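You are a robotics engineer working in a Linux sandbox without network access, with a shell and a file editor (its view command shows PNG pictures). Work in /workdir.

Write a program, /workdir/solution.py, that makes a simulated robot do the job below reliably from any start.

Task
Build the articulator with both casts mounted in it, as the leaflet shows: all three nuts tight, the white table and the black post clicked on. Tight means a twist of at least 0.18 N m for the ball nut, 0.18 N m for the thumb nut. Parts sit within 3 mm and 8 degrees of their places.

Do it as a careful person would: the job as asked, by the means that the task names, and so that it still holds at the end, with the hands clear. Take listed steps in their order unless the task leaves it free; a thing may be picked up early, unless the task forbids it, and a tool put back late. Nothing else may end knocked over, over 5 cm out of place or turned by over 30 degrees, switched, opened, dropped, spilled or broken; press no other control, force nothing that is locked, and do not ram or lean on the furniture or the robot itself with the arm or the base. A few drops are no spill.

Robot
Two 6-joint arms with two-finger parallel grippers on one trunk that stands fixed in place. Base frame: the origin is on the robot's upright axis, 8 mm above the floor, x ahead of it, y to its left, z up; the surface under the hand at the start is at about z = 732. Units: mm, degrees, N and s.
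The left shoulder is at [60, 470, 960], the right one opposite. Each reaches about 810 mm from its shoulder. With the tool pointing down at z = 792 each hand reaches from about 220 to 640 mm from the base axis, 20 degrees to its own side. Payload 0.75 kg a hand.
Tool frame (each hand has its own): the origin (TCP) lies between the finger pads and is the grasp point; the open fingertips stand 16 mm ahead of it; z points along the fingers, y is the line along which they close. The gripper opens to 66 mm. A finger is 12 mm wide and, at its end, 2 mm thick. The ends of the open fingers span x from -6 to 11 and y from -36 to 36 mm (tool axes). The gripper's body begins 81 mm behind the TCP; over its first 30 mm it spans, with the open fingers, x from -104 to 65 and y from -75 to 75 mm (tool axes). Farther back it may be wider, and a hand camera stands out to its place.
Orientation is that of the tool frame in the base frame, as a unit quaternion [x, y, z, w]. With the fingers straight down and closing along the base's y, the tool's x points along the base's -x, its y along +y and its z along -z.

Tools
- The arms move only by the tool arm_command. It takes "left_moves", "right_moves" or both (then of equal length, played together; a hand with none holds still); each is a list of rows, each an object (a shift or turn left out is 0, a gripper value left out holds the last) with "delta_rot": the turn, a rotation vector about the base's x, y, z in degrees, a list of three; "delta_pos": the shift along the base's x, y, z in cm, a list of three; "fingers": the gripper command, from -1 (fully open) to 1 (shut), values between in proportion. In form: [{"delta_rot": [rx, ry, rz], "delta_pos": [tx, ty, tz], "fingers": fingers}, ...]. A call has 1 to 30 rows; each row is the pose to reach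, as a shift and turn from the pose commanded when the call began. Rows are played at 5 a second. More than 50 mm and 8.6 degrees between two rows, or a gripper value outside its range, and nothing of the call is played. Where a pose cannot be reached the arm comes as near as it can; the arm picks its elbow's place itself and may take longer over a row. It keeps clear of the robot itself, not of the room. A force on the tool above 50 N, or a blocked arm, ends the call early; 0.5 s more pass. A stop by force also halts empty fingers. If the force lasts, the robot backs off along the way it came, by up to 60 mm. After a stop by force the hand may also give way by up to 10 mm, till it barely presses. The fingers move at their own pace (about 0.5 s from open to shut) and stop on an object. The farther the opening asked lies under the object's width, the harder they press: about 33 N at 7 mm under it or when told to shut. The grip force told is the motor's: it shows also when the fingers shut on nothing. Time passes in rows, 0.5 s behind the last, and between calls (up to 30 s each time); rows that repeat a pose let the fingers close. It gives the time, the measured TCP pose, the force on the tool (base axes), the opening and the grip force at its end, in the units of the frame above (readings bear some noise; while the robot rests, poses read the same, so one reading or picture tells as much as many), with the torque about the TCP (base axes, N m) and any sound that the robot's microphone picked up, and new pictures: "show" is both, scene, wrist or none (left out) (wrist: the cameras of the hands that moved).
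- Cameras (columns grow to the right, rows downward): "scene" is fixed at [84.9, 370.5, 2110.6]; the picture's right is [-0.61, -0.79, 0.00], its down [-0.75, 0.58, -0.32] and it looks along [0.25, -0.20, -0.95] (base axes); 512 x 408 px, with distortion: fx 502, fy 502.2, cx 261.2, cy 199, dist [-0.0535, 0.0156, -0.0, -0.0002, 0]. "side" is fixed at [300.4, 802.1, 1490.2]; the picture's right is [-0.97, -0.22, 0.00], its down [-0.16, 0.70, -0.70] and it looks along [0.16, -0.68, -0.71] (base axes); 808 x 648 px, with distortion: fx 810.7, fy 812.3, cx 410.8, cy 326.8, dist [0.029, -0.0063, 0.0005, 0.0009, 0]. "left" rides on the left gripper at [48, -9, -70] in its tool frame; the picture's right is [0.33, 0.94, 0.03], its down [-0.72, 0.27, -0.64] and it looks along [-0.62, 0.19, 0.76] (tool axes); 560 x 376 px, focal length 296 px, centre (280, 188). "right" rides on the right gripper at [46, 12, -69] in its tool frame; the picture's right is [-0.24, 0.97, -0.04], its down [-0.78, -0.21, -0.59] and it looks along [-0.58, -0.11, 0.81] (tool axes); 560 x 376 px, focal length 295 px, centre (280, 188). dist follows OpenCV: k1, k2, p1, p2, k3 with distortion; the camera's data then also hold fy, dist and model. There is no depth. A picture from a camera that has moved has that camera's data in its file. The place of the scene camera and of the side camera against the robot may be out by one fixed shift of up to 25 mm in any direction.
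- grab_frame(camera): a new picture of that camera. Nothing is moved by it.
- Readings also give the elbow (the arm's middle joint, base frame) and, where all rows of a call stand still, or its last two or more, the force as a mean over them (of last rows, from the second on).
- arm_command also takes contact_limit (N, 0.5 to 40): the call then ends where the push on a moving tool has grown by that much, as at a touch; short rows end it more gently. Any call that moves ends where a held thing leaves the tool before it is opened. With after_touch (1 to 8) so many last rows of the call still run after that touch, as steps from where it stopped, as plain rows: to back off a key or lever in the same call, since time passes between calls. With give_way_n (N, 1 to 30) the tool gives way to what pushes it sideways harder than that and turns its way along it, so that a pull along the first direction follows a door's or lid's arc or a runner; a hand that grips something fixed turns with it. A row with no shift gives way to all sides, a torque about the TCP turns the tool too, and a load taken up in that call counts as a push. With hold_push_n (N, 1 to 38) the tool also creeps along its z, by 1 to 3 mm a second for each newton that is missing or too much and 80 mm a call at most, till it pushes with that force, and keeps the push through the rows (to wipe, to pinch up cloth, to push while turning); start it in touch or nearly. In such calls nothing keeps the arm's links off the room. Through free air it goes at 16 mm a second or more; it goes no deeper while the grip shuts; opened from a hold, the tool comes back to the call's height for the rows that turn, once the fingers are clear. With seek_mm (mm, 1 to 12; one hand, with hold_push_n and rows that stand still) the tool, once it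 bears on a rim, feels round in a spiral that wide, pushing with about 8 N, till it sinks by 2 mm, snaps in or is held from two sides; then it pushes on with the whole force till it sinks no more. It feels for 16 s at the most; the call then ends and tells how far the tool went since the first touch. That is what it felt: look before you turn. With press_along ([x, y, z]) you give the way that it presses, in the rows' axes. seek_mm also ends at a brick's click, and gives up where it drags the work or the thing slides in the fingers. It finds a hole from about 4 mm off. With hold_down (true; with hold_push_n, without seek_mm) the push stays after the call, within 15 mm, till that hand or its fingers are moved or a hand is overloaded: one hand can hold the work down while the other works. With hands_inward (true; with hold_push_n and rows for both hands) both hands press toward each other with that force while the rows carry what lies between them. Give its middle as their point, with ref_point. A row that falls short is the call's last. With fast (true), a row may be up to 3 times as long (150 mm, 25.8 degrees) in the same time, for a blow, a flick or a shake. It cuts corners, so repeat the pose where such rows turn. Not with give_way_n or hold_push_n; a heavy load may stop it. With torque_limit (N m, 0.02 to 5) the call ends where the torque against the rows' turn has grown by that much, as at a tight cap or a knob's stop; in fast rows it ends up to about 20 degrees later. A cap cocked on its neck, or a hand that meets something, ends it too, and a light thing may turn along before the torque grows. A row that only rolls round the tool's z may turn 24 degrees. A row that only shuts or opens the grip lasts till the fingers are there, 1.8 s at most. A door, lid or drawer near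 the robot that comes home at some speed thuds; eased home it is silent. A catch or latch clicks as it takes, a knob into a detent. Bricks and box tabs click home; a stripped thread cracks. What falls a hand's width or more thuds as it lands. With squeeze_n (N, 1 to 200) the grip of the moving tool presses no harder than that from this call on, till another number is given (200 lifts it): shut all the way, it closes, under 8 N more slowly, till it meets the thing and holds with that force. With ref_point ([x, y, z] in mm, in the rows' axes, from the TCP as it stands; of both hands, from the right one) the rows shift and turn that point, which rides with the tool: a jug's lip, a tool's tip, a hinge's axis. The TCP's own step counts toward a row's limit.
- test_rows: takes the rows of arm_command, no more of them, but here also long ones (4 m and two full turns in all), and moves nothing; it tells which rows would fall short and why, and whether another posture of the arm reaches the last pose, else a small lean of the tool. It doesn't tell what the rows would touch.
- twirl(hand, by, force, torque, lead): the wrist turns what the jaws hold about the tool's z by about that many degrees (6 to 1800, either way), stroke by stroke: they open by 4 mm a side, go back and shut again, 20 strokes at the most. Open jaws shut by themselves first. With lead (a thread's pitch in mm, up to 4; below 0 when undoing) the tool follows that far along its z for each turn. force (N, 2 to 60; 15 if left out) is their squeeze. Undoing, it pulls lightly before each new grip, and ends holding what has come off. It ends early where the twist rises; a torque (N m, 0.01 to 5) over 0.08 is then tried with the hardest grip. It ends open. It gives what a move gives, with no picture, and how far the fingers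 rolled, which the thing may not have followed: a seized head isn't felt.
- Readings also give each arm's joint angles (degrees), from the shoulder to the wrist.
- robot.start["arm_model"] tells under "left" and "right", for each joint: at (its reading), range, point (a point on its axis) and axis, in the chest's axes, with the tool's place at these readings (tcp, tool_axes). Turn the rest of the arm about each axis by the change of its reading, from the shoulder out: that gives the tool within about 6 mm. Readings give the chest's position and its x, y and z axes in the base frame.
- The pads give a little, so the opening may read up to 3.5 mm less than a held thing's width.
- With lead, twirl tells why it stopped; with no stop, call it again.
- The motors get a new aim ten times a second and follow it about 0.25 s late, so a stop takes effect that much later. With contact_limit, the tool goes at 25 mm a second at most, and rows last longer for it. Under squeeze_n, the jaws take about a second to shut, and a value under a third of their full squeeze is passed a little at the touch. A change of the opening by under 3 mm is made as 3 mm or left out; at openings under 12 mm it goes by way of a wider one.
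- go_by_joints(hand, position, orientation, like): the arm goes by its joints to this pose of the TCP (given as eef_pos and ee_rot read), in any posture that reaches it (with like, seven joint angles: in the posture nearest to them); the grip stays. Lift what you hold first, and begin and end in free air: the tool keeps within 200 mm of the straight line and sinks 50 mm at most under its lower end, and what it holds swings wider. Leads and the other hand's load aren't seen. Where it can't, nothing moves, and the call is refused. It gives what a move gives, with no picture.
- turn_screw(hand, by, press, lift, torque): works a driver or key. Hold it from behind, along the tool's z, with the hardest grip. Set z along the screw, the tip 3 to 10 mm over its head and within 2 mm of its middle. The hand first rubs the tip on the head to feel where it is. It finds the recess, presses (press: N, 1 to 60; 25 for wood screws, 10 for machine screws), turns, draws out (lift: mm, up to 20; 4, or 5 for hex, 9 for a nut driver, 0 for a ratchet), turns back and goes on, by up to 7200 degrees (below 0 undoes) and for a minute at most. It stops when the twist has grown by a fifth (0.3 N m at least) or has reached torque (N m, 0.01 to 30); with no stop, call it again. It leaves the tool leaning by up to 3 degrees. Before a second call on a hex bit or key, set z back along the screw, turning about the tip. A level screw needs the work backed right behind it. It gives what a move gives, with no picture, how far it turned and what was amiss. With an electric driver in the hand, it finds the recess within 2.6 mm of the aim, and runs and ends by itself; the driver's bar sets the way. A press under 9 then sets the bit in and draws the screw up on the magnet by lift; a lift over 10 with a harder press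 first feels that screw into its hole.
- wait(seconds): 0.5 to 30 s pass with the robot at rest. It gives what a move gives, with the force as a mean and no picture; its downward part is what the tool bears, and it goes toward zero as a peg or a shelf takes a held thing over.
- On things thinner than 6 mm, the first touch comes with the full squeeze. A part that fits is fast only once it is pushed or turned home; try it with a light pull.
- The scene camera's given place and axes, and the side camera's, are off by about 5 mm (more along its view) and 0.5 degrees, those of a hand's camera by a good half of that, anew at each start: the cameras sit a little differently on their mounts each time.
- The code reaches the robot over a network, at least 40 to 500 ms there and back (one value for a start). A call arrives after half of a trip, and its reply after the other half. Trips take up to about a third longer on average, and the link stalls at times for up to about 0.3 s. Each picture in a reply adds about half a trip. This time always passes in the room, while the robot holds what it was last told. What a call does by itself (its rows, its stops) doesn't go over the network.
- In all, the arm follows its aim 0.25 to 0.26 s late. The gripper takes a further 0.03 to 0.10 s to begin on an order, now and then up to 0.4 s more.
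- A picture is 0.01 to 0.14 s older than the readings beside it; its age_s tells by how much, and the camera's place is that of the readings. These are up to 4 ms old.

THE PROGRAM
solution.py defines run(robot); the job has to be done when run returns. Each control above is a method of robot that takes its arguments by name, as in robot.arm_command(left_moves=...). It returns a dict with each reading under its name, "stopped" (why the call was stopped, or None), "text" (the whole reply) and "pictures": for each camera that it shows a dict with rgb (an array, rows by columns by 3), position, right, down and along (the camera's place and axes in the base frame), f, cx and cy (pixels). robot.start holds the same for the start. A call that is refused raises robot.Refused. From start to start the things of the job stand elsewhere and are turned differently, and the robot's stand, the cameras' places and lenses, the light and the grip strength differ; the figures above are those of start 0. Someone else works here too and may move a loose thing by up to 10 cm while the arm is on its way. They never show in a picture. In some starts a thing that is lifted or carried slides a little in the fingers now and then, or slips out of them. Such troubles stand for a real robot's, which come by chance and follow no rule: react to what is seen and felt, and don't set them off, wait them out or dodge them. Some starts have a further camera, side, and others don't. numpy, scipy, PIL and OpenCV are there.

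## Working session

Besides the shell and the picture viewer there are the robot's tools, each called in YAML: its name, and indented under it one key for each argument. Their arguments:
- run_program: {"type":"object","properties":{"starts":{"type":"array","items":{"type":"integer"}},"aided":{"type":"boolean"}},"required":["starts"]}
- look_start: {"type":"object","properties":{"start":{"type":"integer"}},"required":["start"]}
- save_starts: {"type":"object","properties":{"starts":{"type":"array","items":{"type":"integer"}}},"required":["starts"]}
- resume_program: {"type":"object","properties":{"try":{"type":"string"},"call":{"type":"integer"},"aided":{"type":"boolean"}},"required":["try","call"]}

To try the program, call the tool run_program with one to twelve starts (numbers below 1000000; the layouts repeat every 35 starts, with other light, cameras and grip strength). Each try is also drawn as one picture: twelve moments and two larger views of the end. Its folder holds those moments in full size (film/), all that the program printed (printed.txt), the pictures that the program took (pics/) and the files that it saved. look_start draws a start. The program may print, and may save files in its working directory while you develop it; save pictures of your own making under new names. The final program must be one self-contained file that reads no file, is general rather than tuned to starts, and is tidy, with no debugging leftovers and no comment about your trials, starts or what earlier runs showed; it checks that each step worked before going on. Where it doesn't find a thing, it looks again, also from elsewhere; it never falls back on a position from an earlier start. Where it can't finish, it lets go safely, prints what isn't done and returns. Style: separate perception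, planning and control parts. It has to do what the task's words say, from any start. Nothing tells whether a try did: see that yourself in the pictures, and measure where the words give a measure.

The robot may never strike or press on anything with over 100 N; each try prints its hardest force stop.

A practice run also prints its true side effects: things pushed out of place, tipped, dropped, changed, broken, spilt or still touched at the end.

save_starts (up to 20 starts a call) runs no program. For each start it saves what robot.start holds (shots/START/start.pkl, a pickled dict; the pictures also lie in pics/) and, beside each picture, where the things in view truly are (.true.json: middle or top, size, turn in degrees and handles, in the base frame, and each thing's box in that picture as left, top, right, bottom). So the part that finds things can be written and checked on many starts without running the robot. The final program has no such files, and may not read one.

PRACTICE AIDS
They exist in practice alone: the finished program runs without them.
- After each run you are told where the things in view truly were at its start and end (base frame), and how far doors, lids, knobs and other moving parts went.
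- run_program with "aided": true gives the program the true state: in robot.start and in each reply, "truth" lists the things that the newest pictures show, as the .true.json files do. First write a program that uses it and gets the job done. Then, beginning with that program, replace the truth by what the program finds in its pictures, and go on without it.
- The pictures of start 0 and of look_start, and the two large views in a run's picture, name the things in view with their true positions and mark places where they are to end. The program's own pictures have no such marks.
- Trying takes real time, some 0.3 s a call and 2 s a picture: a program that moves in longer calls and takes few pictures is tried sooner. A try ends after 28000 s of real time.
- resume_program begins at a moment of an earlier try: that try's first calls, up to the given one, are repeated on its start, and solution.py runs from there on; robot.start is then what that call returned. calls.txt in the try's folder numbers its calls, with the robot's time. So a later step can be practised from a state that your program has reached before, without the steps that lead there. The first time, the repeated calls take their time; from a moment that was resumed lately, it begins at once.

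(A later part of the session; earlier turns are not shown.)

```bash
cd /workdir; cat src/7_plan.py
```

```text
# ======================================================================================
# Planning
# ======================================================================================

@dataclass
class Step:
    """A line of the leaflet: a part goes to its seat, which it meets `entry` mm before it is down."""

    kind: Kind
    seat: tuple  # in the frame's axes
    entry: float
    fastening: str = ""
    guide: Kind = FRAME  # the part that it has to be lined up with


STEPS = (Step(COLUMN, (-53.4, 54.4, 15.3), 85.0), Step(COLUMN, (53.4, 54.4, 15.3), 85.0),
         Step(CROSS_BAR, (0.0, 54.4, 80.3), 19.0),
         Step(BALL_NUT, (-53.4, 54.4, 90.8), 8.0, "screw"), Step(BALL_NUT, (53.4, 54.4, 90.8), 8.0, "screw"),
         Step(BLACK_PLATE, (0.0, 0.0, 14.5), 6.0), Step(TABLE, (0.0, -54.6, 14.5), 7.0, "click"),
         Step(YELLOW_CAST, (0.0, 0.0, 24.5), 6.0), Step(WAX, (0.0, 0.0, 56.8), 5.0), Step(BLUE_CAST, (0.0, 0.0, 63.8), 5.0),
         Step(RED_PLATE, (0.0, 0.0, 99.4), 7.0, guide=BLUE_CAST), Step(ARM, (0.0, 0.0, 109.2), 20.0, guide=RED_PLATE),
         Step(THUMB_NUT, (0.0, 0.0, 119.0), 9.0, "screw", ARM), Step(POST, (0.0, 54.4, 122.0), 9.0, "click", ARM),
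         Step(PIN, (0.0, -54.4, 27.8), 93.0, guide=ARM))


@dataclass
class Hold:
    """How an upright part is taken."""

    lines: list  # along which the fingers can close, the best first: the width, x, y and the tool's yaw
    tips: float  # how far up its sides the fingertips are
    top: float  # where the sides end
    tilts: tuple = (0,)
    squeeze: float = 200.0
    lift: float = 30.0  # straight up, to get it clear


def all_round(width):
    return [(width, 0, 0, yaw) for yaw in range(0, 180, 15)]


def arch_lines(width):
    return [(width, 0, 0.5, 0), (width + 11.5, 11.5, 0.5, -32), (width + 11.5, -11.5, 0.5, 32)]


SLANTS = (0, -5, 5, -10, 10, -14, 14, -18, 18, -24, 24, -30, 30, -36, 36)
HOLDS = {FRAME: Hold([(41.8, 0, y, 90) for y in (-33, -43)], 3.0, 13.3),
         COLUMN: Hold(all_round(19.4), 45.0, 65.0),
         CROSS_BAR: Hold([(21.4, x, 0, 0) for x in (0, -19, 19, -30, 30)], 1.5, 9.6, SLANTS),
         BALL_NUT: Hold(all_round(25.0), 2.0, 9.3),
         BLACK_PLATE: Hold(all_round(52.0), 2.0, 9.6),
         TABLE: Hold(all_round(29.0), 3.0, 12.5),
         YELLOW_CAST: Hold(arch_lines(47.8), 12.0, 22.3, SLANTS[:9]),
         WAX: Hold(arch_lines(46.0), 1.0, 8.6, SLANTS[:7], squeeze=12.0),
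         BLUE_CAST: Hold(arch_lines(47.4), 19.0, 36.0, SLANTS[:9]),
         RED_PLATE: Hold(all_round(52.0), 2.0, 9.2),
         ARM: Hold([(27.0, 0, y, 90) for y in (22, 5, -12)], 1.5, 9.6, SLANTS[:9]),
         THUMB_NUT: Hold(all_round(25.0), 5.0, 14.4),
         POST: Hold(all_round(13.2), 14.0, 26.6),
         PIN: Hold(all_round(14.0), 98.0, 109.0, lift=55.0)}
LEANS = (0, -8, 8, -15, 15, -22, 22, -30, 30, 38, 45, 49)
NUT_PAD = np.array([2.2, 0.0, 17.0])  # the point of the fingertips that lies on the axis of a nut

JOINT_RANGE = np.array([[-110, -45, 27, -125, 18, -168], [110, 68, 168, 125, 123, 168]])
JOINT_EASE = np.array([[-90, -30, 45, -70, 35, -150], [90, 60, 150, 70, 110, 150]])
OTHER = {"left": "right", "right": "left"}
RELAY_COST = 12.0  # of putting a part down on the way and taking it anew


def strain(joints):
    """A cost that grows toward the joints' stops, the stretched elbow and the straight wrist."""
    beyond = np.maximum(*[(joints - ease) / (limit - ease) for ease, limit in zip(JOINT_EASE, JOINT_RANGE)]).clip(0)
    return np.where(beyond < 1, 3 * beyond ** 2, np.inf).sum(axis=-1)


@cache
def gripper_balls(opening):
    """Balls that fill the fingers, the gripper's body, its two cameras and the wrist: x, y, z and radius."""
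    balls = [(0, y, -103, 27) for y in range(-57, 58, 19)] + [(0, 0, z, 45) for z in (-135, -165, -200)]
    balls += [(47, y, -78, 20) for y in (-10, 10)] + [(35, 0, -102, 27), (-45, 0, -114, 27), (-82, 0, -108, 32)]
    for z in (16, 14, 11, 7, 2, -4, -11, -19, -28, -37, -46, -57, -68, -78):
        back, front, inner, outer = (np.interp(-z, (-17, 16, 45, 80), edge) for edge in
                                     ((-1.8, -12, -21, -26), (8.2, 14, 25, 14), (0.1, 3.2, 6, 8), (1.7, 16, 31, 25)))
        radius = min((outer - inner) / 2, 6.0)
        balls += [(x, side * (opening / 2 + y), z, radius) for x in np.linspace(back + radius, front - radius, 4)
                  for y in {inner + radius, outer - radius} for side in (-1, 1)]
    return np.array(balls, float)


def upright(place):
    return place[2, 2] > 0.8


def twins(kind):
    """The turns about its z that leave a part as it is."""
    return np.array([pose(rot_z(yaw)) for yaw in range(0, 360, kind.period or 15)])


@dataclass
class Grasp:
    tool: np.ndarray  # in the part's axes
    width: float
    cost: float

    @property
    def opening(self):
        return min(round(self.width) + 15, FULL_OPENING)


@cache
def upright_grasps(kind, scale):
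    """The ways to take an upright part, leaning about the line that the fingers close along or tilting across it."""
    hold, result = HOLDS[kind], []
    for (width, *spot, yaw), flip, lean, tilt in product(hold.lines, (0, 180), LEANS, hold.tilts):
        rotation, slant = pointing_down(yaw + flip, lean) @ rot_x(tilt), abs(np.sin(np.radians(tilt)))
        tips = hold.tips + 5 * abs(rotation[2, 0]) + np.clip(hold.top - 3 - hold.tips - slant * width / 2, 0, 20 * slant)
        depth = max(0.0, min(6.0, (hold.top - tips) / 2))
        tip = scale * np.array([*spot, tips]) - depth * rotation[:, 2] * (1, 1, 0) / rotation[2, 2]
        grasp = Grasp(pose(rotation, tip - rotation @ FINGERTIP), scale * width,
                      (lean / 26) ** 2 + (tilt / 8) ** 2 + np.abs(np.subtract((width, *spot), hold.lines[0][:3])) @ (0.6, 0.05, 0.05))
        body = gripper_balls(grasp.opening)
        body = body[body[:, 2] < -30]
        if min((solid.distance(carry(grasp.tool, body[:, :3])) - body[:, 3]).min() for solid in kind.shape.solids) > 3:
            result.append(grasp)
    return result


@dataclass
class Leg:
    """One hand takes a part and puts it at a place, turned there to one of its twins."""

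    cost: float = np.inf
    side: str = None
    grasp: Grasp = None
    place: np.ndarray = None
    twin: np.ndarray = None


class Obstacles:
    """What a hand has to keep clear of, with the parts at given places."""

    def __init__(self, bench, layout, solids=()):
        self.bench, self.solids, self.known = bench, [*bench.solids, *solids], {}
        self.bodies = [(part.shape, invert(bench.world.sized(place))) for part, place in layout.items()]

    def gaps(self, points, radii, far):
        """How far balls stay from each of the obstacles that are near them."""
        heights = np.where(radii > 8, self.bench.read(self.bench.broad_heights, points), self.bench.read(self.bench.heights, points))
        gaps = [(points[:, 2] - radii - heights - self.bench.world.bench_height).min()]
        gaps += [(solid.distance(points) - radii).min() for solid in self.solids]
        for shape, back in self.bodies:
            local = carry(back, points)
            near = np.all((local > shape.bounds[0] - far - radii[:, None]) & (local < shape.bounds[1] + far + radii[:, None]), axis=1)
            if near.any():
                gaps.append(min((solid.distance(local[near]) - radii[near]).min() for solid in shape.solids))
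        return np.array(gaps)

    def crowding(self, tool, opening, way_out=UP):
        """A cost that grows as a hand nears something at a pose or on its way out of it."""
        key = np.rint(tool * (100, 100, 100, 1)).astype(int).tobytes(), opening
            balls = gripper_balls(opening)
            points, large = carry(tool, balls[:, :3]), balls[:, 3] > 8
            gaps = self.gaps(np.vstack([points + 3 * UP, points[large] + 30 * way_out]),
                             np.append(balls[:, 3], balls[large, 3]), 12)
            self.known[key] = np.inf if gaps.min() < -9 else np.sum((5 - gaps).clip(0) ** 2 / 3 + (12 - gaps).clip(0) / 16)


class Planner:
    """Chooses grasps, relays, the place to build at and the ways through the air."""

    def __init__(self, world, bench):
        self.world, self.bench = world, bench

    def layout(self, without=None):
        return {part: part.place() for part in self.world.parts if part is not without}

    # ---- Grasps ----

    def grasps(self, kind, place):
        """The ways to take a part that lies at a place."""
        if not upright(place):
            return self.odd_grasps(kind, place)
        return upright_grasps(kind, round(self.world.scale, 2))

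    def odd_grasps(self, kind, place):
        """The ways to take a part that lies on its side or on its head: across its main body."""
        body = max(kind.shape.solids, key=lambda solid: solid.hull.volume)
        corners = self.world.scale * body.corners @ place[:3, :3].T
        above = self.world.scale * (body.centre - kind.shape.corners) @ place[2, :3]
        along = heading(place[:3, 2] if abs(place[2, 2]) < 0.8 else place[:3, 0])
        result = []
        for turn in range(0, 360, 15 if abs(place[2, 2]) > 0.8 and not kind.period else 90):
            width = np.ptp(corners @ rot_z(along + turn)[:, 1])
            for lean, tilt in product(LEANS, SLANTS[:11] if width < FULL_OPENING - 6 else ()):
                rotation = place[:3, :3].T @ pointing_down(along + turn, lean) @ rot_x(tilt)
                depth = np.clip((above.max() - 1.5 - 5 * abs(np.sin(np.radians(lean)))) / np.cos(np.radians(lean)), 2.5, 5.0)
                tool = pose(rotation, self.world.scale * body.centre - rotation @ (FINGERTIP - depth * UP))
                result.append(Grasp(tool, width, (lean / 45) ** 2 + (tilt / 7) ** 2))
        return result

    def leg(self, part, start, place, obstacles, sides=SHOULDER, step=None):
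        """The best way to take a part from one place to another in one go."""
        grasps = self.grasps(part.kind, start)
        if step and (step.fastening == "screw" or step.kind is POST):
            grasps = [grasp for grasp in grasps if grasp.tool[2, 2] < -0.999]
        tools, turns = np.array([grasp.tool for grasp in grasps]).reshape(-1, 4, 4), twins(part.kind)
        own = np.array([grasp.cost for grasp in grasps]) * (2 if step else 1)
        picks, puts, best = start @ tools, (place @ turns)[:, None] @ tools, Leg()
        for side in sides:
            hand = self.world.hands[side]
            costs = own + strain(hand.joints_for(picks)) + np.where(puts[..., 2, 2] < -0.64, 0, np.inf)
            some = np.nonzero(costs < np.inf)
            costs[some] += np.maximum(*[strain(hand.joints_for(shift(z=rise) @ puts[some]))
                                        for rise in (0, step.entry + 10 if step else 10)])
            for turn, index in zip(*np.unravel_index(np.argsort(costs, axis=None), costs.shape)):
                cost, grasp = costs[turn, index], grasps[index]
                if cost >= best.cost - 1.5:
                    break
                cost += obstacles.crowding(picks[index], grasp.opening)
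                if cost < best.cost:
                    cost += obstacles.crowding(puts[turn, index], round(grasp.width) + 6)
                if cost < best.cost:
                    best = Leg(cost, side, grasp, place, turns[turn])
        return best

    def relay_spots(self, part, layout):
        """Bare spots of the bench that lie well for both hands or for one."""
        spots, room = self.bench.spots, self.bench.room(layout) - np.hypot(*part.shape.corners[:, :2].T).max()
        reaches = [np.abs(np.linalg.norm(spots[..., :2] - shoulder[:2], axis=-1) - 470) for shoulder in SHOULDER.values()]
        costs, result = np.where(room > 10, 1.5 * (65 - room).clip(0), np.inf), []
        for reach in [np.maximum(*reaches)] * 4 + [reach + 0.2 * np.maximum(*reaches) for reach in reaches] * 2:
            cell = np.unravel_index(np.argmin(costs + reach), costs.shape)
            if costs[cell] < np.inf:
                result.append(spots[cell] + self.world.bench_height * UP)
                costs[np.linalg.norm(spots - spots[cell], axis=-1) < 55] = np.inf
        return result

    def way(self, part, start, seat, obstacles, sides, step, spots, relays=2):
        """The first leg of the best way to a seat with so many relays at most, and that way's whole cost."""
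        first = self.leg(part, start, seat, obstacles, sides, step) if upright(start) else Leg()
        least, stops = first.cost, []
        if relays and start[2, 2] > -0.8:
            stops += [rot_z(yaw) for yaw in range(0, part.kind.period or 1, 30)]
        if relays > 1 and not upright(start):
            stops += [rot_z(yaw) @ rot_x(-90) for yaw in range(0, 360, 45)]
        for rotation, spot in product(stops, spots):
            if least < RELAY_COST * (1 if upright(rotation) else 2) + 4:
                break
            leg = self.leg(part, start, resting(part.shape, rotation, spot, self.world.scale), obstacles)
            if leg.cost + RELAY_COST < least:
                rest = self.way(part, leg.place, seat, obstacles, sides, step, [spot], 0 if upright(rotation) else 1)[1]
                if leg.cost + RELAY_COST + rest < least:
                    first, least = leg, leg.cost + RELAY_COST + rest
        return first, least

    def next_leg(self, part, seat, sides=SHOULDER, step=None):
        layout = self.layout(part)
        return self.way(part, part.place(), seat, Obstacles(self.bench, layout), sides, step, self.relay_spots(part, layout))

    def fits(self, side, place):
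        """Whether a hand can put what it holds at a place."""
        part, hand = self.world.load(side), self.world.hands[side]
        tool = place @ invert(part.local)
        reached = np.abs(hand.joints_near(tool) - hand.joints_for(tool)).max() < 0.1
        return reached and Obstacles(self.bench, self.layout(part)).crowding(tool, round(hand.opening) + 3) < 35

    def way_out(self, part):
        """How far a part in a hand has to go straight up to be clear of whatever it may be stuck on or in."""
        over_frame = invert(self.world.part(FRAME).place()) @ part.place()
        return max([20.0] + [step.seat[2] + step.entry + 12 - over_frame[2, 3] for step in STEPS
                             if step.kind is part.kind and np.linalg.norm(over_frame[:2, 3] - step.seat[:2]) < 12])

    def put_away(self, side):
        """A place on the bare bench where a hand can stand what it holds, or else lay it."""
        part, hand = self.world.load(side), self.world.hands[side]
        layout, rotation = self.layout(part), part.place()[:3, :3]
        lying = Rotation.align_vectors([rotation[:, 2] * (1, 1, 0) + 1e-6], [rotation[:, 2]])[0].as_matrix() @ rotation
        obstacles, best = Obstacles(self.bench, layout), (np.inf, None)
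        for posture, spot, yaw in product((np.eye(3), lying), self.relay_spots(part, layout), range(0, 360, 30)):
            place = resting(part.shape, rot_z(yaw) @ posture, spot, self.world.scale)
            tool = place @ invert(part.local)
            cost = strain(hand.joints_for(tool)) + 100 * (posture is lying)
            if cost < best[0] and tool[2, 2] < -0.55:
                best = min(best, (cost + obstacles.crowding(tool, round(hand.opening) + 9), place), key=lambda way: way[0])
        return best[1]

    # ---- Pressing ----

    def poke(self, sides, point, obstacles, lean_cost):
        """The cost, hand and tool pose with which shut fingertips press best on a point."""
        yaws, leans = np.array(list(product(range(0, 360, 15), (0, -8, 8, -16, 16, -24, 24, -32, 32)))).T
        tools = np.array([pose(rotation, point + 5 * abs(rotation[2, 0]) * UP - rotation @ FINGERTIP)
                          for rotation in map(pointing_down, yaws, leans)])
        best = np.inf, None, None
        for side in sides:
            costs = lean_cost * (leans / 16) ** 2 + strain(self.world.hands[side].joints_for(tools))
            for index in np.argsort(costs):
                if costs[index] >= best[0] - 1.0:
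                    break
                cost = costs[index] + obstacles.crowding(tools[index], 0, -tools[index, :3, 2])
                best = min(best, (cost, side, tools[index]), key=lambda way: way[0])
        return best

    def sweep(self, side, seat):
        """The room that a hand and its forearm take up while they turn a nut."""
        x, y, z = seat[:3, 3]
        joints = chain(side, inverse(side, pose(pointing_down(0), (x, y, z + 25))))[1]
        forearm = Solid(*[ring(60, joint[2] + rise, *joint[:2], 8) for joint in joints[2:4] for rise in (-55, 55)])
        return [forearm, drum(95, z + 65, z + 170, x, y, 12), drum(122, z + 100, z + 190, x, y, 12)]

    def brace(self, side, frame, seat, layout):
        """How the other hand holds the frame down while this one turns a nut."""
        point = carry(self.world.sized(frame), np.array([0.0, -36.0, 13.3]))
        return self.poke([OTHER[side]], point, Obstacles(self.bench, layout, self.sweep(side, seat)), 0.3)

    def screwing_sides(self, step, frame, layout):
        """The hands that can turn a step's nut, each with its cost."""
        seat, costs = self.seat(step, frame), {}
        for side, hand in self.world.hands.items():
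            outward = pointing_down(heading(seat[:3, 3] - SHOULDER[side]))
            cost = 4 * strain(hand.joints_for(pose(outward, seat[:3, 3] + 45 * UP)))
            if cost < np.inf and step.kind is BALL_NUT:
                cost += self.brace(side, frame, seat, layout)[0]
            if cost < 20:
                costs[side] = cost
        return {side: cost for side, cost in costs.items() if cost < min(costs.values()) + 5}

    # ---- The place to build at ----

    def seat(self, step, frame):
        return frame @ shift(*self.world.scale * np.array(step.seat))

    def building_cost(self, frame, steps, limit, rough):
        """What the steps would cost with the frame at a place, counted only up to a limit.

        A rough count takes every relay to be easy."""
        base = self.world.part(FRAME)
        layout = {part: frame @ part.local if part.parent is base else part.place() for part in self.world.parts}
        layout[base], total = frame, 0.0
        loose = [part for part in layout if part.parent is self.world.bench]
        for step in steps:
            seat = self.seat(step, frame)
            sides = self.screwing_sides(step, frame, layout) if step.fastening == "screw" else dict.fromkeys(SHOULDER, 0)
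            part = next(part for part in loose if part.kind is step.kind)
            start, obstacles = layout.pop(part), Obstacles(self.bench, layout)
            cost = self.leg(part, start, seat, obstacles, sides, step).cost if upright(start) else np.inf
            if cost > RELAY_COST + 4 and rough:
                cost = min(cost, RELAY_COST + 4 + self.leg(part, shift(z=60) @ seat, seat, obstacles, sides, step).cost)
            elif cost > RELAY_COST + 4:
                cost = min(200, self.way(part, start, seat, obstacles, sides, step, self.relay_spots(part, layout))[1])
            total += cost + min(sides.values(), default=np.inf)
            if total >= limit:
                return np.inf
            loose.remove(part)
            layout[part] = seat
        return total

    def site(self, steps):
        """Where the frame should stand for the steps that are left, or None if it stands well."""
        frame = self.world.part(FRAME)
        layout = self.layout(frame)
        room, spots = self.bench.room(layout), self.bench.spots[::4, ::4].reshape(-1, 3) + self.world.bench_height * UP
        spots = spots[(spots[:, 0] < 560) & (np.abs(spots[:, 1]) < 330) & (self.bench.read(room, spots) > 35)]
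        nuts = np.array([step.seat for step in STEPS if step.fastening == "screw"])
        options = []
        for yaw in range(0, 360, 15):
            margin = self.bench.read(room, spots[:, None] + self.world.scale * frame.shape.points[::12] @ rot_z(yaw).T).min(axis=1)
            reaches = np.array([np.linalg.norm((spots[:, None] + nuts @ rot_z(yaw).T - shoulder)[..., :2], axis=-1)
                                for shoulder in SHOULDER.values()])
            costs = 3 * (reaches.min(axis=0).max(axis=1) - 525).clip(0) + reaches[..., -1].max(axis=0).clip(545)
            costs += np.where(margin > 8, 1.5 * (35 - margin).clip(0), np.inf)
            for _ in range(3):
                options.append((costs.min(), pose(rot_z(yaw), spots[costs.argmin()])))
                costs[np.linalg.norm(spots - spots[costs.argmin()], axis=1) < 50] = np.inf
        obstacles = Obstacles(self.bench, layout)
        ranked = [(self.building_cost(frame.place(), steps, np.inf, True), 0.0, None)]
        for guess, place in sorted(options, key=lambda option: option[0]):
            limit = min(option[0] for option in ranked) + 25
            if guess == np.inf or len(ranked) > 24 and limit < np.inf:
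                break
            moving = RELAY_COST + min(self.leg(frame, frame.place(), place, obstacles).cost,
                                      2 * RELAY_COST + self.leg(frame, place, place, obstacles).cost)
            ranked.append((moving + (self.building_cost(place, steps, limit - moving, True) if moving < limit else 0), moving, place))
        best, least = None, np.inf
        for rough, moving, place in sorted(ranked, key=lambda option: option[0])[:8]:
            if rough < least - 12:
                cost = moving + self.building_cost(frame.place() if place is None else place, steps, least - moving, False)
                if cost < least:
                    best, least = place, cost
        return best

    # ---- Ways through the air ----

    def flight(self, side, start, goal, solids=()):
        """The postures that take a hand up, across above all that is in the way, and down."""
        hand, load, balls = self.world.hands[side], self.world.load(side), gripper_balls(FULL_OPENING)
        if load:
            corners = carry(self.world.sized(load.local), load.shape.points[::max(1, len(load.shape.points) // 80)])
            balls = np.vstack([balls, np.column_stack([corners, np.full(len(corners), 4.0)])])
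        obstacles = Obstacles(self.bench, self.layout(load), solids)

        def lifted(tool, share, cruise, reach):
            rise = max(0.0, self.world.bench_height + cruise - (carry(tool, balls[:, :3])[:, 2] - balls[:, 3]).min())
            reach += np.clip(np.linalg.norm(hand.span(tool)) - reach, 0, 602 - reach) * (1 - share ** 2)
            return hand.joints_near(shift(z=share * rise) @ tool, reach)

        best = -np.inf, None
        for cruise, reach in ((85, 590), (125, 585), (160, 575), (195, 565), (230, 540), (270, 520)):
            up, down = ([lifted(tool, share, cruise, reach) for share in (0.3, 0.65, 1.0)] for tool in (start, goal))
            count = int(np.abs((down[-1] - up[-1]) / (4.5, 6, 8, 8, 8, 8)).max()) + 2
            across = [lifted(hand.tool_at(joints), 1.0, cruise, reach) for joints in np.linspace(up[-1], down[-1], count)]
            gap = min(obstacles.gaps(carry(hand.tool_at(joints), balls[:, :3]), balls[:, 3], 25).min() for joints in across)
            if gap > best[0]:
                best = gap, [*up, *across[1:-1], *down[::-1], hand.joints_near(goal)]
            if gap > 22:
                break
        path = best[1]
        return [joints for joints, after in zip(path, path[1:]) if np.abs(after - joints).max() > 0.3] + path[-1:]

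    def viewpoints(self, target, distances):
        """Three hands and tool poses whose cameras see the bench around a point from different sides."""
        obstacles, options, chosen = Obstacles(self.bench, self.layout()), [], []
        busy = [side for side in SHOULDER if self.world.load(side)]
        for side, yaw, lean, distance in product(busy or SHOULDER, range(0, 360, 30), (-30, -15, 0, 15), distances):
            hand, rotation = self.world.hands[side], pointing_down(yaw, lean)
            eye = hand.camera.local[:3, 3]
            sight = rotation @ unit(FINGERTIP + (20, 0, 0) - eye)
            tool = pose(rotation, target - distance * sight - rotation @ eye)
            cost = strain(hand.joints_for(tool)) + ((lean + 12) / 25) ** 2 + distance / 60
            if cost < np.inf and obstacles.crowding(shift(z=-110 if busy else -25) @ tool, FULL_OPENING) < 1:
                options.append((cost, side, tool))
        while options and len(chosen) < 3:
            _, side, tool = min(options, key=lambda option: option[0])
            chosen.append((side, tool))
            options = [(cost + 2 * (other != side) + 6 * max(0, view[:3, 0] @ tool[:3, 0]), other, view)
                       for cost, other, view in options]
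        return sorted(chosen, key=lambda choice: choice[0])
```

```bash
cd /workdir; cat src/5_world.py src/6_find.py
```

```text
def tool_reading(reply, side):
    return pose(Rotation.from_quat(reply[f"{side}_ee_rot"]).as_matrix(), reply[f"{side}_eef_pos"])


def joint_reading(reply, side):
    """The joint angles, which are told to a tenth of a degree only, refined by the tool's told position."""
    joints = np.delete(np.array(reply[f"{side}_joint angles"], float), 2)
    if side == "left":
        joints *= (-1, 1, 1, -1, 1, -1)
    tool, points, axes = chain(side, joints)
    slopes = np.radians(np.cross(axes, tool[:3, 3] - points).T)
    return joints + slopes.T @ np.linalg.solve(slopes @ slopes.T + 10 * np.eye(3), reply[f"{side}_eef_pos"] - tool[:3, 3])


def camera_reading(picture):
    left, _, right = np.linalg.svd(np.array([picture["right"], picture["down"], picture["along"]], float).T)
    return pose(left @ right, picture["position"])


class Part(Link):
    """A thing of the job, with its believed place."""

    def __init__(self, belief, kind):
        super().__init__(belief, None, np.eye(4), np.zeros(6))
        self.kind, self.shape = kind, kind.shape

    def lose(self):
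        """From now on its place is unknown. It keeps the one where it was last."""
        self.local, self.parent = self.place(), None


@dataclass
class Shot:
    """A hand camera's picture with the posture it was taken in."""

    side: str
    view: View
    joints: np.ndarray
    ways: np.ndarray
    opening: float


class Hand:
    """Where one gripper and its camera truly are."""

    SLOP = spread(0.3, 0.07)

    def __init__(self, belief, side, start):
        self.belief, self.side = belief, side
        self.arm = ArmLink(belief, side)
        self.tool = Link(belief, self.arm, np.eye(4), self.SLOP)
        mount = invert(tool_reading(start, side)) @ camera_reading(start["pictures"][side])
        self.camera = Link(belief, self.tool, mount, spread((2.5, 2.5, 4.0), 0.3))
        self.opening, self.bench_colour = FULL_OPENING, None

    def take_posture(self, joints, ways, opening):
        moved = np.abs((joints - self.arm.joints) / (20, 20, 30, 40, 40, 120)).sum()
        if moved:
            self.belief.fade(self.tool, 0.95 * np.exp(-moved), self.SLOP)
        self.arm.joints, self.arm.ways, self.opening = joints, ways, opening

    def joints_for(self, tool):
        """The joint readings at which the tool truly has this pose."""
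        stand = self.arm.stand.place() @ pose(None, -SHOULDER[self.side])
        return inverse(self.side, invert(stand) @ tool @ invert(self.tool.local)) - self.arm.misreading

    def span(self, tool):
        """The way from the shoulder to the wrist."""
        return tool[:3, 3] - WRIST_TO_TOOL * tool[:3, 2] - self.arm.stand.local[:3, 3]

    def joints_near(self, tool, reach=602.0):
        """Like joints_for, but drawn in to a reach and kept off the joints' stops."""
        x, y, z = self.span(tool)
        inward = max(0.0, 1 - np.sqrt(reach ** 2 - z ** 2) / np.hypot(x, y))
        return np.clip(self.joints_for(shift(-inward * x, -inward * y) @ tool), *JOINT_STOPS)

    def tool_at(self, joints):
        return self.arm.stand.place() @ pose(None, -SHOULDER[self.side]) @ forward(self.side, joints + self.arm.misreading)

    def finger_screens(self):
        return [(shape, invert(self.camera.local) @ shift(y=side * self.opening / 2), 0.7)
                for side, shape in FINGERS.items()]


KIT = (FRAME, RED_PLATE, YELLOW_CAST, WAX, ARM, STAND, PIN, BLACK_PLATE, BLUE_CAST, CROSS_BAR, BALL_NUT, BALL_NUT,
       TABLE, THUMB_NUT, POST, COLUMN, COLUMN)  # the most striking first


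class World:
    """What is known of the bench, the parts and the hands."""

    def __init__(self, start):
        self.belief = Belief()
        self.random = np.random.default_rng(0)
        self.hands = {side: Hand(self.belief, side, start) for side in SHOULDER}
        self.bench = Link(self.belief, None, shift(z=738.0), spread((0, 0, 9.0), 0))
        self.kit = [Part(self.belief, kind) for kind in KIT]

    @property
    def parts(self):
        """The parts whose place is known."""
        return [part for part in self.kit if part.parent]

    def part(self, kind):
        return next(part for part in self.kit if part.kind is kind)

    def load(self, side):
        """The part that a hand holds, if any."""
        return next((part for part in self.kit if part.parent is self.hands[side].tool), None)

    @property
    def scale(self):
        return self.belief.scale

    @property
    def bench_height(self):
        return self.bench.local[2, 3]

    def sized(self, place):
        return place @ np.diag([self.scale] * 3 + [1.0])

    def recall(self, shot):
        """Puts the hand that took a shot back into that posture, and returns it."""
        hand = self.hands[shot.side]
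        hand.take_posture(shot.joints, shot.ways, shot.opening)
        return hand

    def absorb(self, camera, link, fit, centre, radius, blur=0.0009):
        """Corrects the belief by a fit, allowing for edges that show a little off their true place."""
        place, slopes = self.belief.appearance(camera, link)
        if not isinstance(link, Part):
            slopes[:, 0] = 0
        ray = centre - invert(place)[:3, 3]
        blur = blur * np.linalg.norm(ray)
        floor = block_diag(blur ** 2 * (np.eye(3) + np.outer(ray, ray) / radius ** 2), (1.5 * blur / radius) ** 2 * np.eye(3))
        about = adjoint(pose(None, centre))
        damping = np.linalg.inv(np.eye(6) + fit.information @ about @ floor @ about.T)
        self.belief.correct(slopes, damping @ fit.information, damping @ fit.pull)

    def see_fingers(self, shot):
        """Finds the camera's seat on the hand from the fingers in its picture."""
        hand = self.recall(shot)
        both = Shape([Solid(solid.corners + (0, side * shot.opening / 2, 0), outline=solid.outline)
                      for side, shape in FINGERS.items() for solid in shape.solids])
        place, slopes = self.belief.relation(hand.camera, hand.tool)
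        fit = fit_shape(shot.view, both, place, self.belief.doubt(slopes), 1.0, [], self.random)
        if fit and fit.quality > 0.55:
            self.absorb(hand.camera, hand.tool, fit, np.zeros(3), shot.opening / 2)
        return fit

    def screens(self, hand, part):
        back = invert(hand.camera.place())
        middle = carry(back @ part.place(), part.shape.centre)
        screens = hand.finger_screens()
        for other in self.parts:
            place = back @ self.sized(other.place())
            aside = np.linalg.norm(np.cross(carry(place, other.shape.centre), unit(middle)))
            if other is not part and aside < other.shape.radius + part.shape.radius:
                screens.append((other.shape, place, -0.3))
        return screens

    def match(self, shot, part, slack=spread(0.3, 0.3)):
        """Fits a part to a shot near its believed place, without changing the belief."""
        hand = self.recall(shot)
        place, slopes = self.belief.appearance(hand.camera, part)
        middle = carry(place, part.shape.centre)
        if middle[2] < 30 or not shot.view.contains(shot.view.project(middle), -part.shape.radius * 250 / middle[2]):
            return None
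        covariance = self.belief.doubt(slopes) + np.diag(slack ** 2)
        return fit_shape(shot.view, part.shape, place, covariance, self.scale, self.screens(hand, part), self.random)

    def likeness(self, shot, part, place):
        """How much more of a part's colours there is inside its outline than around it."""
        hand, view = self.hands[shot.side], shot.view
        inside = view.silhouette(part.kind.patch, self.sized(place))
        around = cv2.dilate(inside, np.ones((9, 9))) - cv2.dilate(inside, np.ones((3, 3)))
        shown = sum(view.silhouette(*screen[:2]) for screen in self.screens(hand, part) if screen[0] is not STAND.shape) == 0
        tint = view.tint(part.kind.tints, hand.bench_colour)
        within, without = (tint[(mask > 0) & shown].sum() / max(mask[shown].sum(), 0.3 * mask.sum(), 1) for mask in (inside, around))
        return within - without

    def see(self, shot, part, least_share=0.3, least_likeness=None):
        """Corrects the belief by what a shot shows of a part.

        Returns the evidence that the part is there: negative if it is missing, 0 if it cannot show."""
        fit = self.match(shot, part)
        if fit is None or fit.share < least_share:
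            return 0.0
        evidence = fit.quality - 0.42
        if least_likeness is not None and part.kind is not PIN:
            likeness = self.likeness(shot, part, fit.place) - least_likeness
            evidence = min(evidence, likeness) if min(evidence, likeness) < 0 else evidence + 0.3 * likeness
        if evidence > 0:
            radius = self.scale * np.ptp(part.shape.corners[:, 0]) / 2
            self.absorb(self.hands[shot.side].camera, part, fit, self.scale * part.shape.centre, radius,
                        0.004 if part.kind is STAND else 0.0009)
        return fit.share * evidence

    def leeway(self, part):
        """How far a part may have moved unnoticed, along and about the axes of a place in it."""
        centre = self.scale * part.shape.centre
        if part.parent is self.bench:
            return spread((5.0, 5.0, 0), (0, 0, 6.0)), pose(part.local[:3, :3].T, centre)
        if isinstance(part.parent, Part):
            return spread(2.5, 4.0), pose(None, centre)
        return spread((2.5, 0.3, 2.5), (3.0, 6.0, 2.0)), invert(part.local) @ pose(None, FINGERTIP)

    def watch(self, shot, part):
        """Like see, but it also follows a part that was pushed a little or slid in the fingers."""
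        least = (0.3, 0.1) if part.parent is self.bench and part.kind is not FRAME else (0.1, None)
        self.recall(shot)
        before, best = self.belief.snapshot(), None
        for share in (0.0, 0.3, 1.0):
            deviations, about = self.leeway(part)
            self.belief.loosen(part, share * deviations, about)
            evidence = self.see(shot, part, *least)
            if not best or evidence > (1 + 0.2 * share) * max(best[0], 0) + 0.015:
                best = evidence, self.belief.snapshot()
            self.belief.restore(before)
        self.belief.restore(best[1])
        return best[0]


WORK_AREA = np.array([[170.0, -600.0], [790.0, 570.0]])
RACK_HEIGHT = 15.5  # the wax, the cross bar and the upper arm come on racks


def level_grid(area, step):
    return np.stack(np.meshgrid(*[np.arange(*ends, step) for ends in area.T], [0.0], indexing="ij"), axis=-1)[:, :, 0]


def resting(shape, rotation, spot, scale):
    """The place of a shape that is turned so and rests with its middle over a spot."""
    turned = scale * shape.corners @ rotation.T
    return pose(rotation, spot - (*(scale * rotation @ shape.centre)[:2], turned[:, 2].min() * (rotation[2, 2] < 0.99)))


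class Finder:
    """Finds parts whose place is not known: colours propose places, and edges confirm one of them."""

    def __init__(self, world):
        self.world = world

    def open_pixels(self, shot):
        """Where in a shot neither a finger nor a known part shows."""
        world, hand = self.world, self.world.recall(shot)
        back = invert(hand.camera.place())
        mask = cv2.dilate(sum(shot.view.silhouette(*screen[:2]) for screen in hand.finger_screens()), np.ones((9, 9)))
        for part in world.parts:
            if part.kind is not STAND:
                mask |= shot.view.silhouette(part.shape, back @ world.sized(part.place()))
        return np.float32(cv2.dilate(mask, np.ones((5, 5))) == 0)

    def tint_map(self, shots, tints, points):
        """Whether points (bench axes) show these tints in the shots: from -0.5 to 0.5, and 0 where unseen."""
        votes, weights = 0.0, 0.3
        for shot in shots:
            hand = self.world.recall(shot)
            seen = cv2.transform(np.float32(points), (invert(hand.camera.place()) @ self.world.bench.place())[:3])
            pixels = shot.view.project(seen)
            tint, shown = cv2.split(shot.view.read(cv2.merge([shot.view.tint(tints, hand.bench_colour),
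                                                              self.open_pixels(shot)]), pixels))
            shown = shown * shot.view.contains(pixels) * (seen[..., 2] > 20) / (0.5 + (seen[..., 2] / 500) ** 2)
            votes, weights = votes + shown * (tint - 0.5), weights + shown
        return np.float32(votes / weights)

    def learn_bench_colour(self, shots):
        for side, hand in self.world.hands.items():
            points = carry(self.world.bench.place(), level_grid(np.array([[300, -500], [600, 500]]), 10.0))
            samples = []
            for shot in (shot for shot in shots if shot.side == side):
                pixels = shot.view.project(carry(invert(self.world.recall(shot).camera.place()), points))
                shown = shot.view.contains(pixels) & (shot.view.read(self.open_pixels(shot), pixels) > 0.9)
                samples.append(shot.view.read(shot.view.image, pixels)[shown])
            hand.bench_colour = np.median(colour_of(np.vstack(samples)), axis=0)

    def support(self, points):
        """The height of the stand's plate at the points that lie over it, else 0."""
        stand = self.world.part(STAND)
        if not stand.parent:
            return np.zeros(points.shape[:-1])
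        corner = stand.shape.solids[0].corners.max(0)
        return corner[2] * np.all(np.abs(carry(invert(stand.local), points)[..., :2]) < corner[:2], axis=-1)

    def propose(self, kind, shots, area, posture, height):
        """The likeliest places (bench axes) for a part in this posture, in groups that differ by yaw alone."""
        scale, step = self.world.scale, np.clip(kind.patch.radius / 12, 1.5, 4.0)
        rest = self.world.sized(resting(kind.shape, posture, np.zeros(3), scale))
        solids = [carry(rest, solid.corners) for solid in kind.patch.solids]
        widest = max(solids, key=lambda corners: np.ptp(corners[:, 0]) * np.ptp(corners[:, 1]))
        spots = level_grid(area, step)
        spots[..., 2] = self.support(spots) if height is None else height
        tints = self.tint_map(shots, kind.tints, spots + UP * (widest[:, 2].max() - 0.3 * np.ptp(widest[:, 2])))
        half = int(scale * kind.patch.radius / step) + 5
        yaws = np.arange(0, max(kind.period, 1) if abs(posture[2, 2]) > 0.99 else 360, 10 if kind.shape.radius > 60 else 15)
        scores = []
        for yaw in yaws:
            inside = np.zeros((2 * half + 1,) * 2, np.float32)
            for corners in solids:
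                outline = np.int32(8 * ((corners @ rot_z(yaw).T)[:, 1::-1] / step + half))
                cv2.fillConvexPoly(inside, cv2.convexHull(outline), 1, shift=3)
            around = cv2.dilate(inside, cv2.getStructuringElement(cv2.MORPH_ELLIPSE, (7, 7))) - inside
            scores.append(cv2.filter2D(tints, -1, inside / inside.sum() - around / around.sum(), borderType=cv2.BORDER_CONSTANT))
        best, groups = np.max(scores, axis=0), []
        while len(groups) < 4 and best.max() > 0.12:
            cell = np.unravel_index(best.argmax(), best.shape)
            groups.append([resting(kind.shape, rot_z(yaw) @ posture, spots[cell], scale)
                           for yaw, score in zip(yaws, scores) if score[cell] > best[cell] - 0.1])
            best[(np.linalg.norm(spots - spots[cell], axis=-1) < 0.4 * kind.shape.radius) | (best < 0.5 * best[cell])] = 0
        return groups

    def choose(self, part, places, shots, loose, enough=0.25):
        """Believes the part to be at that one of the places where the shots show it best, if they show it at all."""
        world, belief = self.world, self.world.belief
        before = belief.snapshot()
        best = enough, before
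        for place in places:
            level = pose(place[:3, :3].T, world.scale * part.shape.centre * (1, 1, place[2, 2] < 0.99))
            size = 1.5 + part.shape.radius / 40
            belief.restart(part, world.bench, place, spread((size, size, 0.05 + loose[0]), (loose[1], loose[1], 5.0)), level)
            evidence = sum(world.see(shot, part, 0.4, 0.15) for shot in sorted(shots, key=lambda shot: -self.outlook(shot, part)))
            if evidence > best[0]:
                best = evidence, belief.snapshot()
            belief.restore(before)
        belief.restore(best[1])
        return best[0] * (best[1] is not before)

    def outlook(self, shot, part):
        """The share of a part's corners that lie in a shot, clear of the fingers."""
        hand = self.world.hands[shot.side]
        corners = carry(invert(forward(shot.side, shot.joints + hand.arm.errors[:6]) @ hand.camera.local) @ part.place(),
                        part.shape.corners[::4])
        return np.mean(shot.view.contains(shot.view.project(corners), 10) & ~hidden(corners, hand.finger_screens()))

    def find(self, part, shots, area=WORK_AREA, postures=(np.eye(3),), heights=(None,)):
        part.parent = None
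        batches = [shots] if self.world.parts else [[shot] for shot in shots]
        places = [place for batch, posture, height in product(batches, postures, heights)
                  for group in self.propose(part.kind, batch, area, posture, height)[:4 if len(batches) == 1 else 1]
                  for place in group]
        return self.choose(part, places, shots, (0, 0) if not any(heights) else (3.0, 3.0) if part.kind is ARM else (2.0, 0.5))

    def find_again(self, part, shots, area):
        """Looks for a part that has been moved or has fallen."""
        heights = (None, RACK_HEIGHT) if part.kind in (WAX, CROSS_BAR, ARM) else (None,)
        postures = [np.eye(3), rot_y(90)] if part.kind is POST else [np.eye(3)]
        return self.find(part, shots, area, postures, heights)

    def find_kit(self, shots):
        """Looks for all parts that are not found yet, as they lie at the start."""
        world = self.world
        for part in world.kit:
            if part.parent:
                continue
            if part.kind is PIN:
                stand = world.part(STAND)
                if stand.parent:
                    self.choose(part, [stand.local @ shift(*stand.shape.solids[1].centre[:2], 8.4)], shots, (1.0, 1.0), -1.0)
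            else:
                self.find(part, shots, postures=[rot_y(90 * (part.kind is POST))],
                          heights=[RACK_HEIGHT if part.kind in (WAX, CROSS_BAR, ARM) else None])


def disc(radius):
    return cv2.getStructuringElement(cv2.MORPH_ELLIPSE, (2 * radius + 1,) * 2)


class BenchMap:
    """Where the bench is bare, and what stands on it or near it besides the parts."""

    STEP = 2.5
    ROBOT_FOOT = block(200, 900, 700, 843, -25)

    def __init__(self, finder, shots):
        self.world = finder.world
        self.spots = level_grid(WORK_AREA, self.STEP)
        bare = np.uint8(finder.tint_map(shots, ("bench", "shade"), self.spots) > 0.02)
        racks = np.uint8(finder.tint_map(shots, ("teal",), self.spots + 10 * UP) > 0.02)
        paper = finder.tint_map(shots, ("white", "steel", "floor"), self.spots)
        perched = [part for part in self.world.parts if part.kind in (WAX, CROSS_BAR, ARM)]
        standing = self.footprints({part: part.place() for part in self.world.parts if part not in perched})
        covered = self.footprints({part: part.place() for part in perched})
        racks = cv2.morphologyEx(racks & ~cv2.dilate(standing, disc(3)), cv2.MORPH_OPEN, disc(1))
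        racks = cv2.morphologyEx(racks | covered, cv2.MORPH_CLOSE, disc(3))
        known = cv2.dilate(standing | racks, disc(4))
        self.solids = [self.ROBOT_FOOT, *self.find_leaflet(bare | known, np.where(known, -0.5, paper))]
        self.bare = cv2.morphologyEx(bare | cv2.dilate(standing, disc(2)), cv2.MORPH_CLOSE, disc(4)) & ~racks
        tall = (1 - cv2.morphologyEx(self.bare | racks, cv2.MORPH_CLOSE, disc(6))) * (self.spots[..., 0] > 520)
        for leaflet in self.solids[1:]:
            tall &= ~cv2.dilate(self.draw([leaflet.corners]), disc(4))
        tall = np.minimum(15 * tall + 2 * self.STEP * cv2.distanceTransform(tall, cv2.DIST_L2, 3), 160)
        self.heights = np.maximum(np.float32(RACK_HEIGHT * racks), tall)
        self.broad_heights = cv2.dilate(self.heights, disc(7))

    def find_leaflet(self, bare, paper):
        """The wedge under the leaflet, which leans back from a long straight edge of paper on the bench."""
        foot = self.spots[2:-2][(paper[4:] > 0.05) & (bare[:-4] > 0)]
        foot = foot[(np.abs(foot[:, 0] - 620) < 140) & (np.abs(foot[:, 1]) < 380)]
        bins = np.arange(300.0, 900.0, 2.0)
        votes = [(counts.max(), yaw, bins[counts.argmax()] + 1) for yaw in np.arange(-30, 30, 0.5)
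                 for counts in [np.convolve(np.histogram(foot @ rot_z(yaw)[:, 0], bins)[0], np.ones(3), "same")]]
        count, yaw, distance = max(votes)
        if count < 40:
            return []
        points = self.spots @ rot_z(yaw)
        strip = np.abs(points[..., 0] - distance - 9) < 6
        order = np.argsort(points[strip][:, 1])
        along, total = points[strip][order, 1], np.cumsum(1 - 2.0 * bare[strip][order] * (paper[strip][order] < 0.05))
        middle = np.searchsorted(along, np.median([y for x, y, _ in foot @ rot_z(yaw) if abs(x - distance) < 4]))
        ends = along[total[:middle + 1].argmin()], along[middle + total[middle:].argmax()]
        corners = [(distance + back, y, z) for y in ends for back, z in ((0, 0), (150, 0), (150, 275))]
        return [Solid(carry(self.world.bench.place() @ pose(rot_z(yaw)), np.array(corners)))]

    def cells(self, points):
        return (points[..., 1::-1] - WORK_AREA[0, ::-1]) / self.STEP

    def read(self, layer, points):
        column, row = np.moveaxis(np.clip(np.rint(self.cells(points)), 0, np.array(layer.shape[::-1]) - 1).astype(int), -1, 0)
        return layer[row, column]

    def draw(self, bodies):
        mask = np.zeros(self.spots.shape[:2], np.uint8)
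        for corners in bodies:
            cv2.fillConvexPoly(mask, cv2.convexHull(np.int32(8 * self.cells(corners))), 1, shift=3)
        return mask

    def footprints(self, layout):
        return self.draw(carry(self.world.sized(place), solid.corners)
                         for part, place in layout.items() for solid in part.shape.solids)

    def room(self, layout):
        """For each spot, how far the bare bench reaches around it."""
        free = cv2.copyMakeBorder((self.bare & ~self.footprints(layout))[1:-1, 1:-1], 1, 1, 1, 1, cv2.BORDER_CONSTANT)
        return self.STEP * cv2.distanceTransform(free, cv2.DIST_L2, 5)
```

```bash
cd /workdir; ls runs | tail -12; for s in 35 38 50; do echo == $s; W=220 ./lg start$s 0 45 | head -24; done
```

```text
025_start12
025_start6
026_start35
026_start36
026_start38
026_start43
026_start47
026_start50
026_start52
026_start54
026_start56
026_start66
== 35
 0 tour
 22 scale 1.003 bench 733.1 [ 0.1 0.2 -0.4 0.7 2.3 -2.1] [-0.2 -0.4 0.4 1.5 -0.1 -0.9]
 22 DUMP == frame t 69.1 real 380
 22 pick left frame lean -15 tilt 0 q [-43. 58. 56. -10. 76. -32.]
 24 look frame 0.24 bel (443.2 89.9 783.1) y-96 t0 | d (2.8 -1.9 -1.1) y-96 t0
 25 look frame 0.19 bel (443.2 89.8 783.5) y-96 t0 | d (2.8 -1.8 -1.5) y-96 t0
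 29 settle (-0.1 0.1 -1.9)
 30 shut 41.8 F(10.3 -8.8 -0.8) T-0.1 w42.3 tip(410.9 93.2 736.5)
 31 look frame 0.07 bel (439.6 94.2 790.2) y-95 t4.6 | d (3.4 -2.2 -1.2) y-96 t5
 31 put_down
 32 !! stopped in row 4 (left hand): the arm was blocked; the commanded pose is now the measured one stops so far: 1
 32 TROUBLE the left arm was stopped: stopped in row 4 (left hand): the arm was blocked; the commanded pose is now the measured one
 32 recover
 33 !! stops so far: 1
 33 put_down
 34 !! stopped in row 4 (left hand): the arm was blocked; the commanded pose is now the measured one stops so far: 2
 34 TROUBLE the left arm was stopped: stopped in row 4 (left hand): the arm was blocked; the commanded pose is now the measured one
 34 recover
 35 !! stops so far: 2
 35 put_down
 36 !! stopped in row 4 (left hand): the arm was blocked; the commanded pose is now the measured one stops so far: 3
 36 TROUBLE the left arm was stopped: stopped in row 4 (left hand): the arm was blocked; the commanded pose is now the measured one
 36 recover
 37 !! stops so far: 3
== 38
 0 tour
 22 scale 1.027 bench 745 [-0.2 0.1 0.3 0.7 -0.6 0.2] [ 0.5 0.2 -0.4 -1.6 0.3 -0.4]
 22 DUMP == frame t 64.5 real 407
 22 pick right frame lean -15 tilt 0 q [ 58. 66. 38. -14. 75. -93.]
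 23 look frame 0.08 bel (452.6 -4 795.9) y-114 t0 | d (-2.6 0 1.1) y-114 t0
 24 look frame 0.04 bel (452.6 -4.1 795.9) y-114 t0 | d (-2.6 0.1 1.1) y-114 t0
 28 settle (1.2 0.2 0.4)
 29 shut 43.1 F(4.2 6.7 5.6) T-0.13 w43.4 tip(425.4 8.4 749.8)
 30 look frame 0.07 bel (450.8 -9.2 802.3) y-114 t4.1 | d (-1.8 1.2 0.7) y-114 t4
 30 put_down
 31 !! stopped in row 3 (right hand): the force on the tool passed its limit at 50 N (the readings are from after the stop); the commanded pose is now the measured one stops so far: 1, the hardest at 50 N
 31 TROUBLE the right arm was stopped: stopped in row 3 (right hand): the force on the tool passed its limit at 50 N (the readings are from after the stop); the commanded pose is now the measured one
 31 recover
 32 !! stops so far: 1, the hardest at 50 N
 32 put_down
 33 !! stopped in row 4 (right hand): the force on the tool passed its limit at 50 N (the readings are from after the stop); the commanded pose is now the measured one stops so far: 2, the hardest at 50 N
 33 TROUBLE the right arm was stopped: stopped in row 4 (right hand): the force on the tool passed its limit at 50 N (the readings are from after the stop); the commanded pose is now the measured one
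 33 recover
 34 !! stops so far: 2, the hardest at 50 N
 34 put_down
 35 !! stopped in row 3 (right hand): the force on the tool passed its limit at 50 N (the readings are from after the stop); the commanded pose is now the measured one stops so far: 3, the hardest at 50 N
 35 TROUBLE the right arm was stopped: stopped in row 3 (right hand): the force on the tool passed its limit at 50 N (the readings are from after the stop); the commanded pose is now the measured one
 35 recover
 36 !! stops so far: 3, the hardest at 50 N
== 50
 0 tour
 22 scale 1.03 bench 737.9 [-0.6 0.1 0.1 1.3 -2.1 -1.5] [-0.3 0.3 -0.4 -0. 0.8 -2.7]
 22 DUMP == frame t 65.4 real 379
 22 pick right frame lean -15 tilt 0 q [ 56. 60. 50. -15. 63. -110.]
 23 look frame 0.08 bel (474.6 -7.2 789.3) y-96 t0 | d (-5.6 2.2 0.7) y-96 t0
 24 look frame 0.06 bel (474.6 -7.2 790) y-96 t0 | d (-5.6 2.2 0) y-96 t0
 26 settle (0.3 -0.2 -1.1)
 27 shut 43.1 F(9.2 14.9 -0.1) T08 w43.6 tip(444.1 -4.1 742.5)
 28 look frame 0.08 bel (478.2 -10.8 800.2) y-96 t9.2 | d (-6.2 2.8 -0.2) y-96 t9
 28 put_down
 29 !! stopped in row 4 (right hand): the arm was blocked; the commanded pose is now the measured one stops so far: 1
 29 TROUBLE the right arm was stopped: stopped in row 4 (right hand): the arm was blocked; the commanded pose is now the measured one
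 29 recover
 30 !! stops so far: 1
 30 put_down
 31 !! stopped in row 5 (right hand): the arm was blocked; the commanded pose is now the measured one stops so far: 2
 31 TROUBLE the right arm was stopped: stopped in row 5 (right hand): the arm was blocked; the commanded pose is now the measured one
 31 recover
 32 !! stops so far: 2
 32 put_down
 33 !! stopped in row 10 (right hand): the force on the tool passed its limit at 50 N (the readings are from after the stop); the commanded pose is now the measured one stops so far: 3, the hardest at 50 N
 33 TROUBLE the right arm was stopped: stopped in row 10 (right hand): the force on the tool passed its limit at 50 N (the readings are from after the stop); the commanded pose is now the measured one
 33 recover
 34 !! stops so far: 3, the hardest at 50 N
```

```bash
cd /workdir; ls runs/026_start35 runs/026_start35/film; sed -n 28,40p runs/026_start35/calls.txt | cut -c1-1500
```

```text
runs/026_start35:
calls.txt
film
film.png
log.txt
o0024_frame.jpg
o0025_frame.jpg
o0031_frame.jpg
pics
printed.txt
s22.pkl
solution.py
survey.pkl
w0024_0.pkl
w0025_0.pkl
w0031_0.pkl

runs/026_start35/film:
00_0s.png
01_14s.png
02_19s.png
03_32s.png
04_38s.png
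05_50s.png
06_57s.png
07_69s.png
08_104s.png
09_117s.png
10_124s.png
11_137s.png
28 115.3 s arm_command
29 116.7 s arm_command
30 118.0 s arm_command
31 119.9 s arm_command
32 121.6 s arm_command
33 123.6 s arm_command
34 125.1 s arm_command
35 127.2 s arm_command
36 128.7 s arm_command
37 130.7 s arm_command
38 133.0 s arm_command
39 135.1 s arm_command
40 136.7 s arm_command
```

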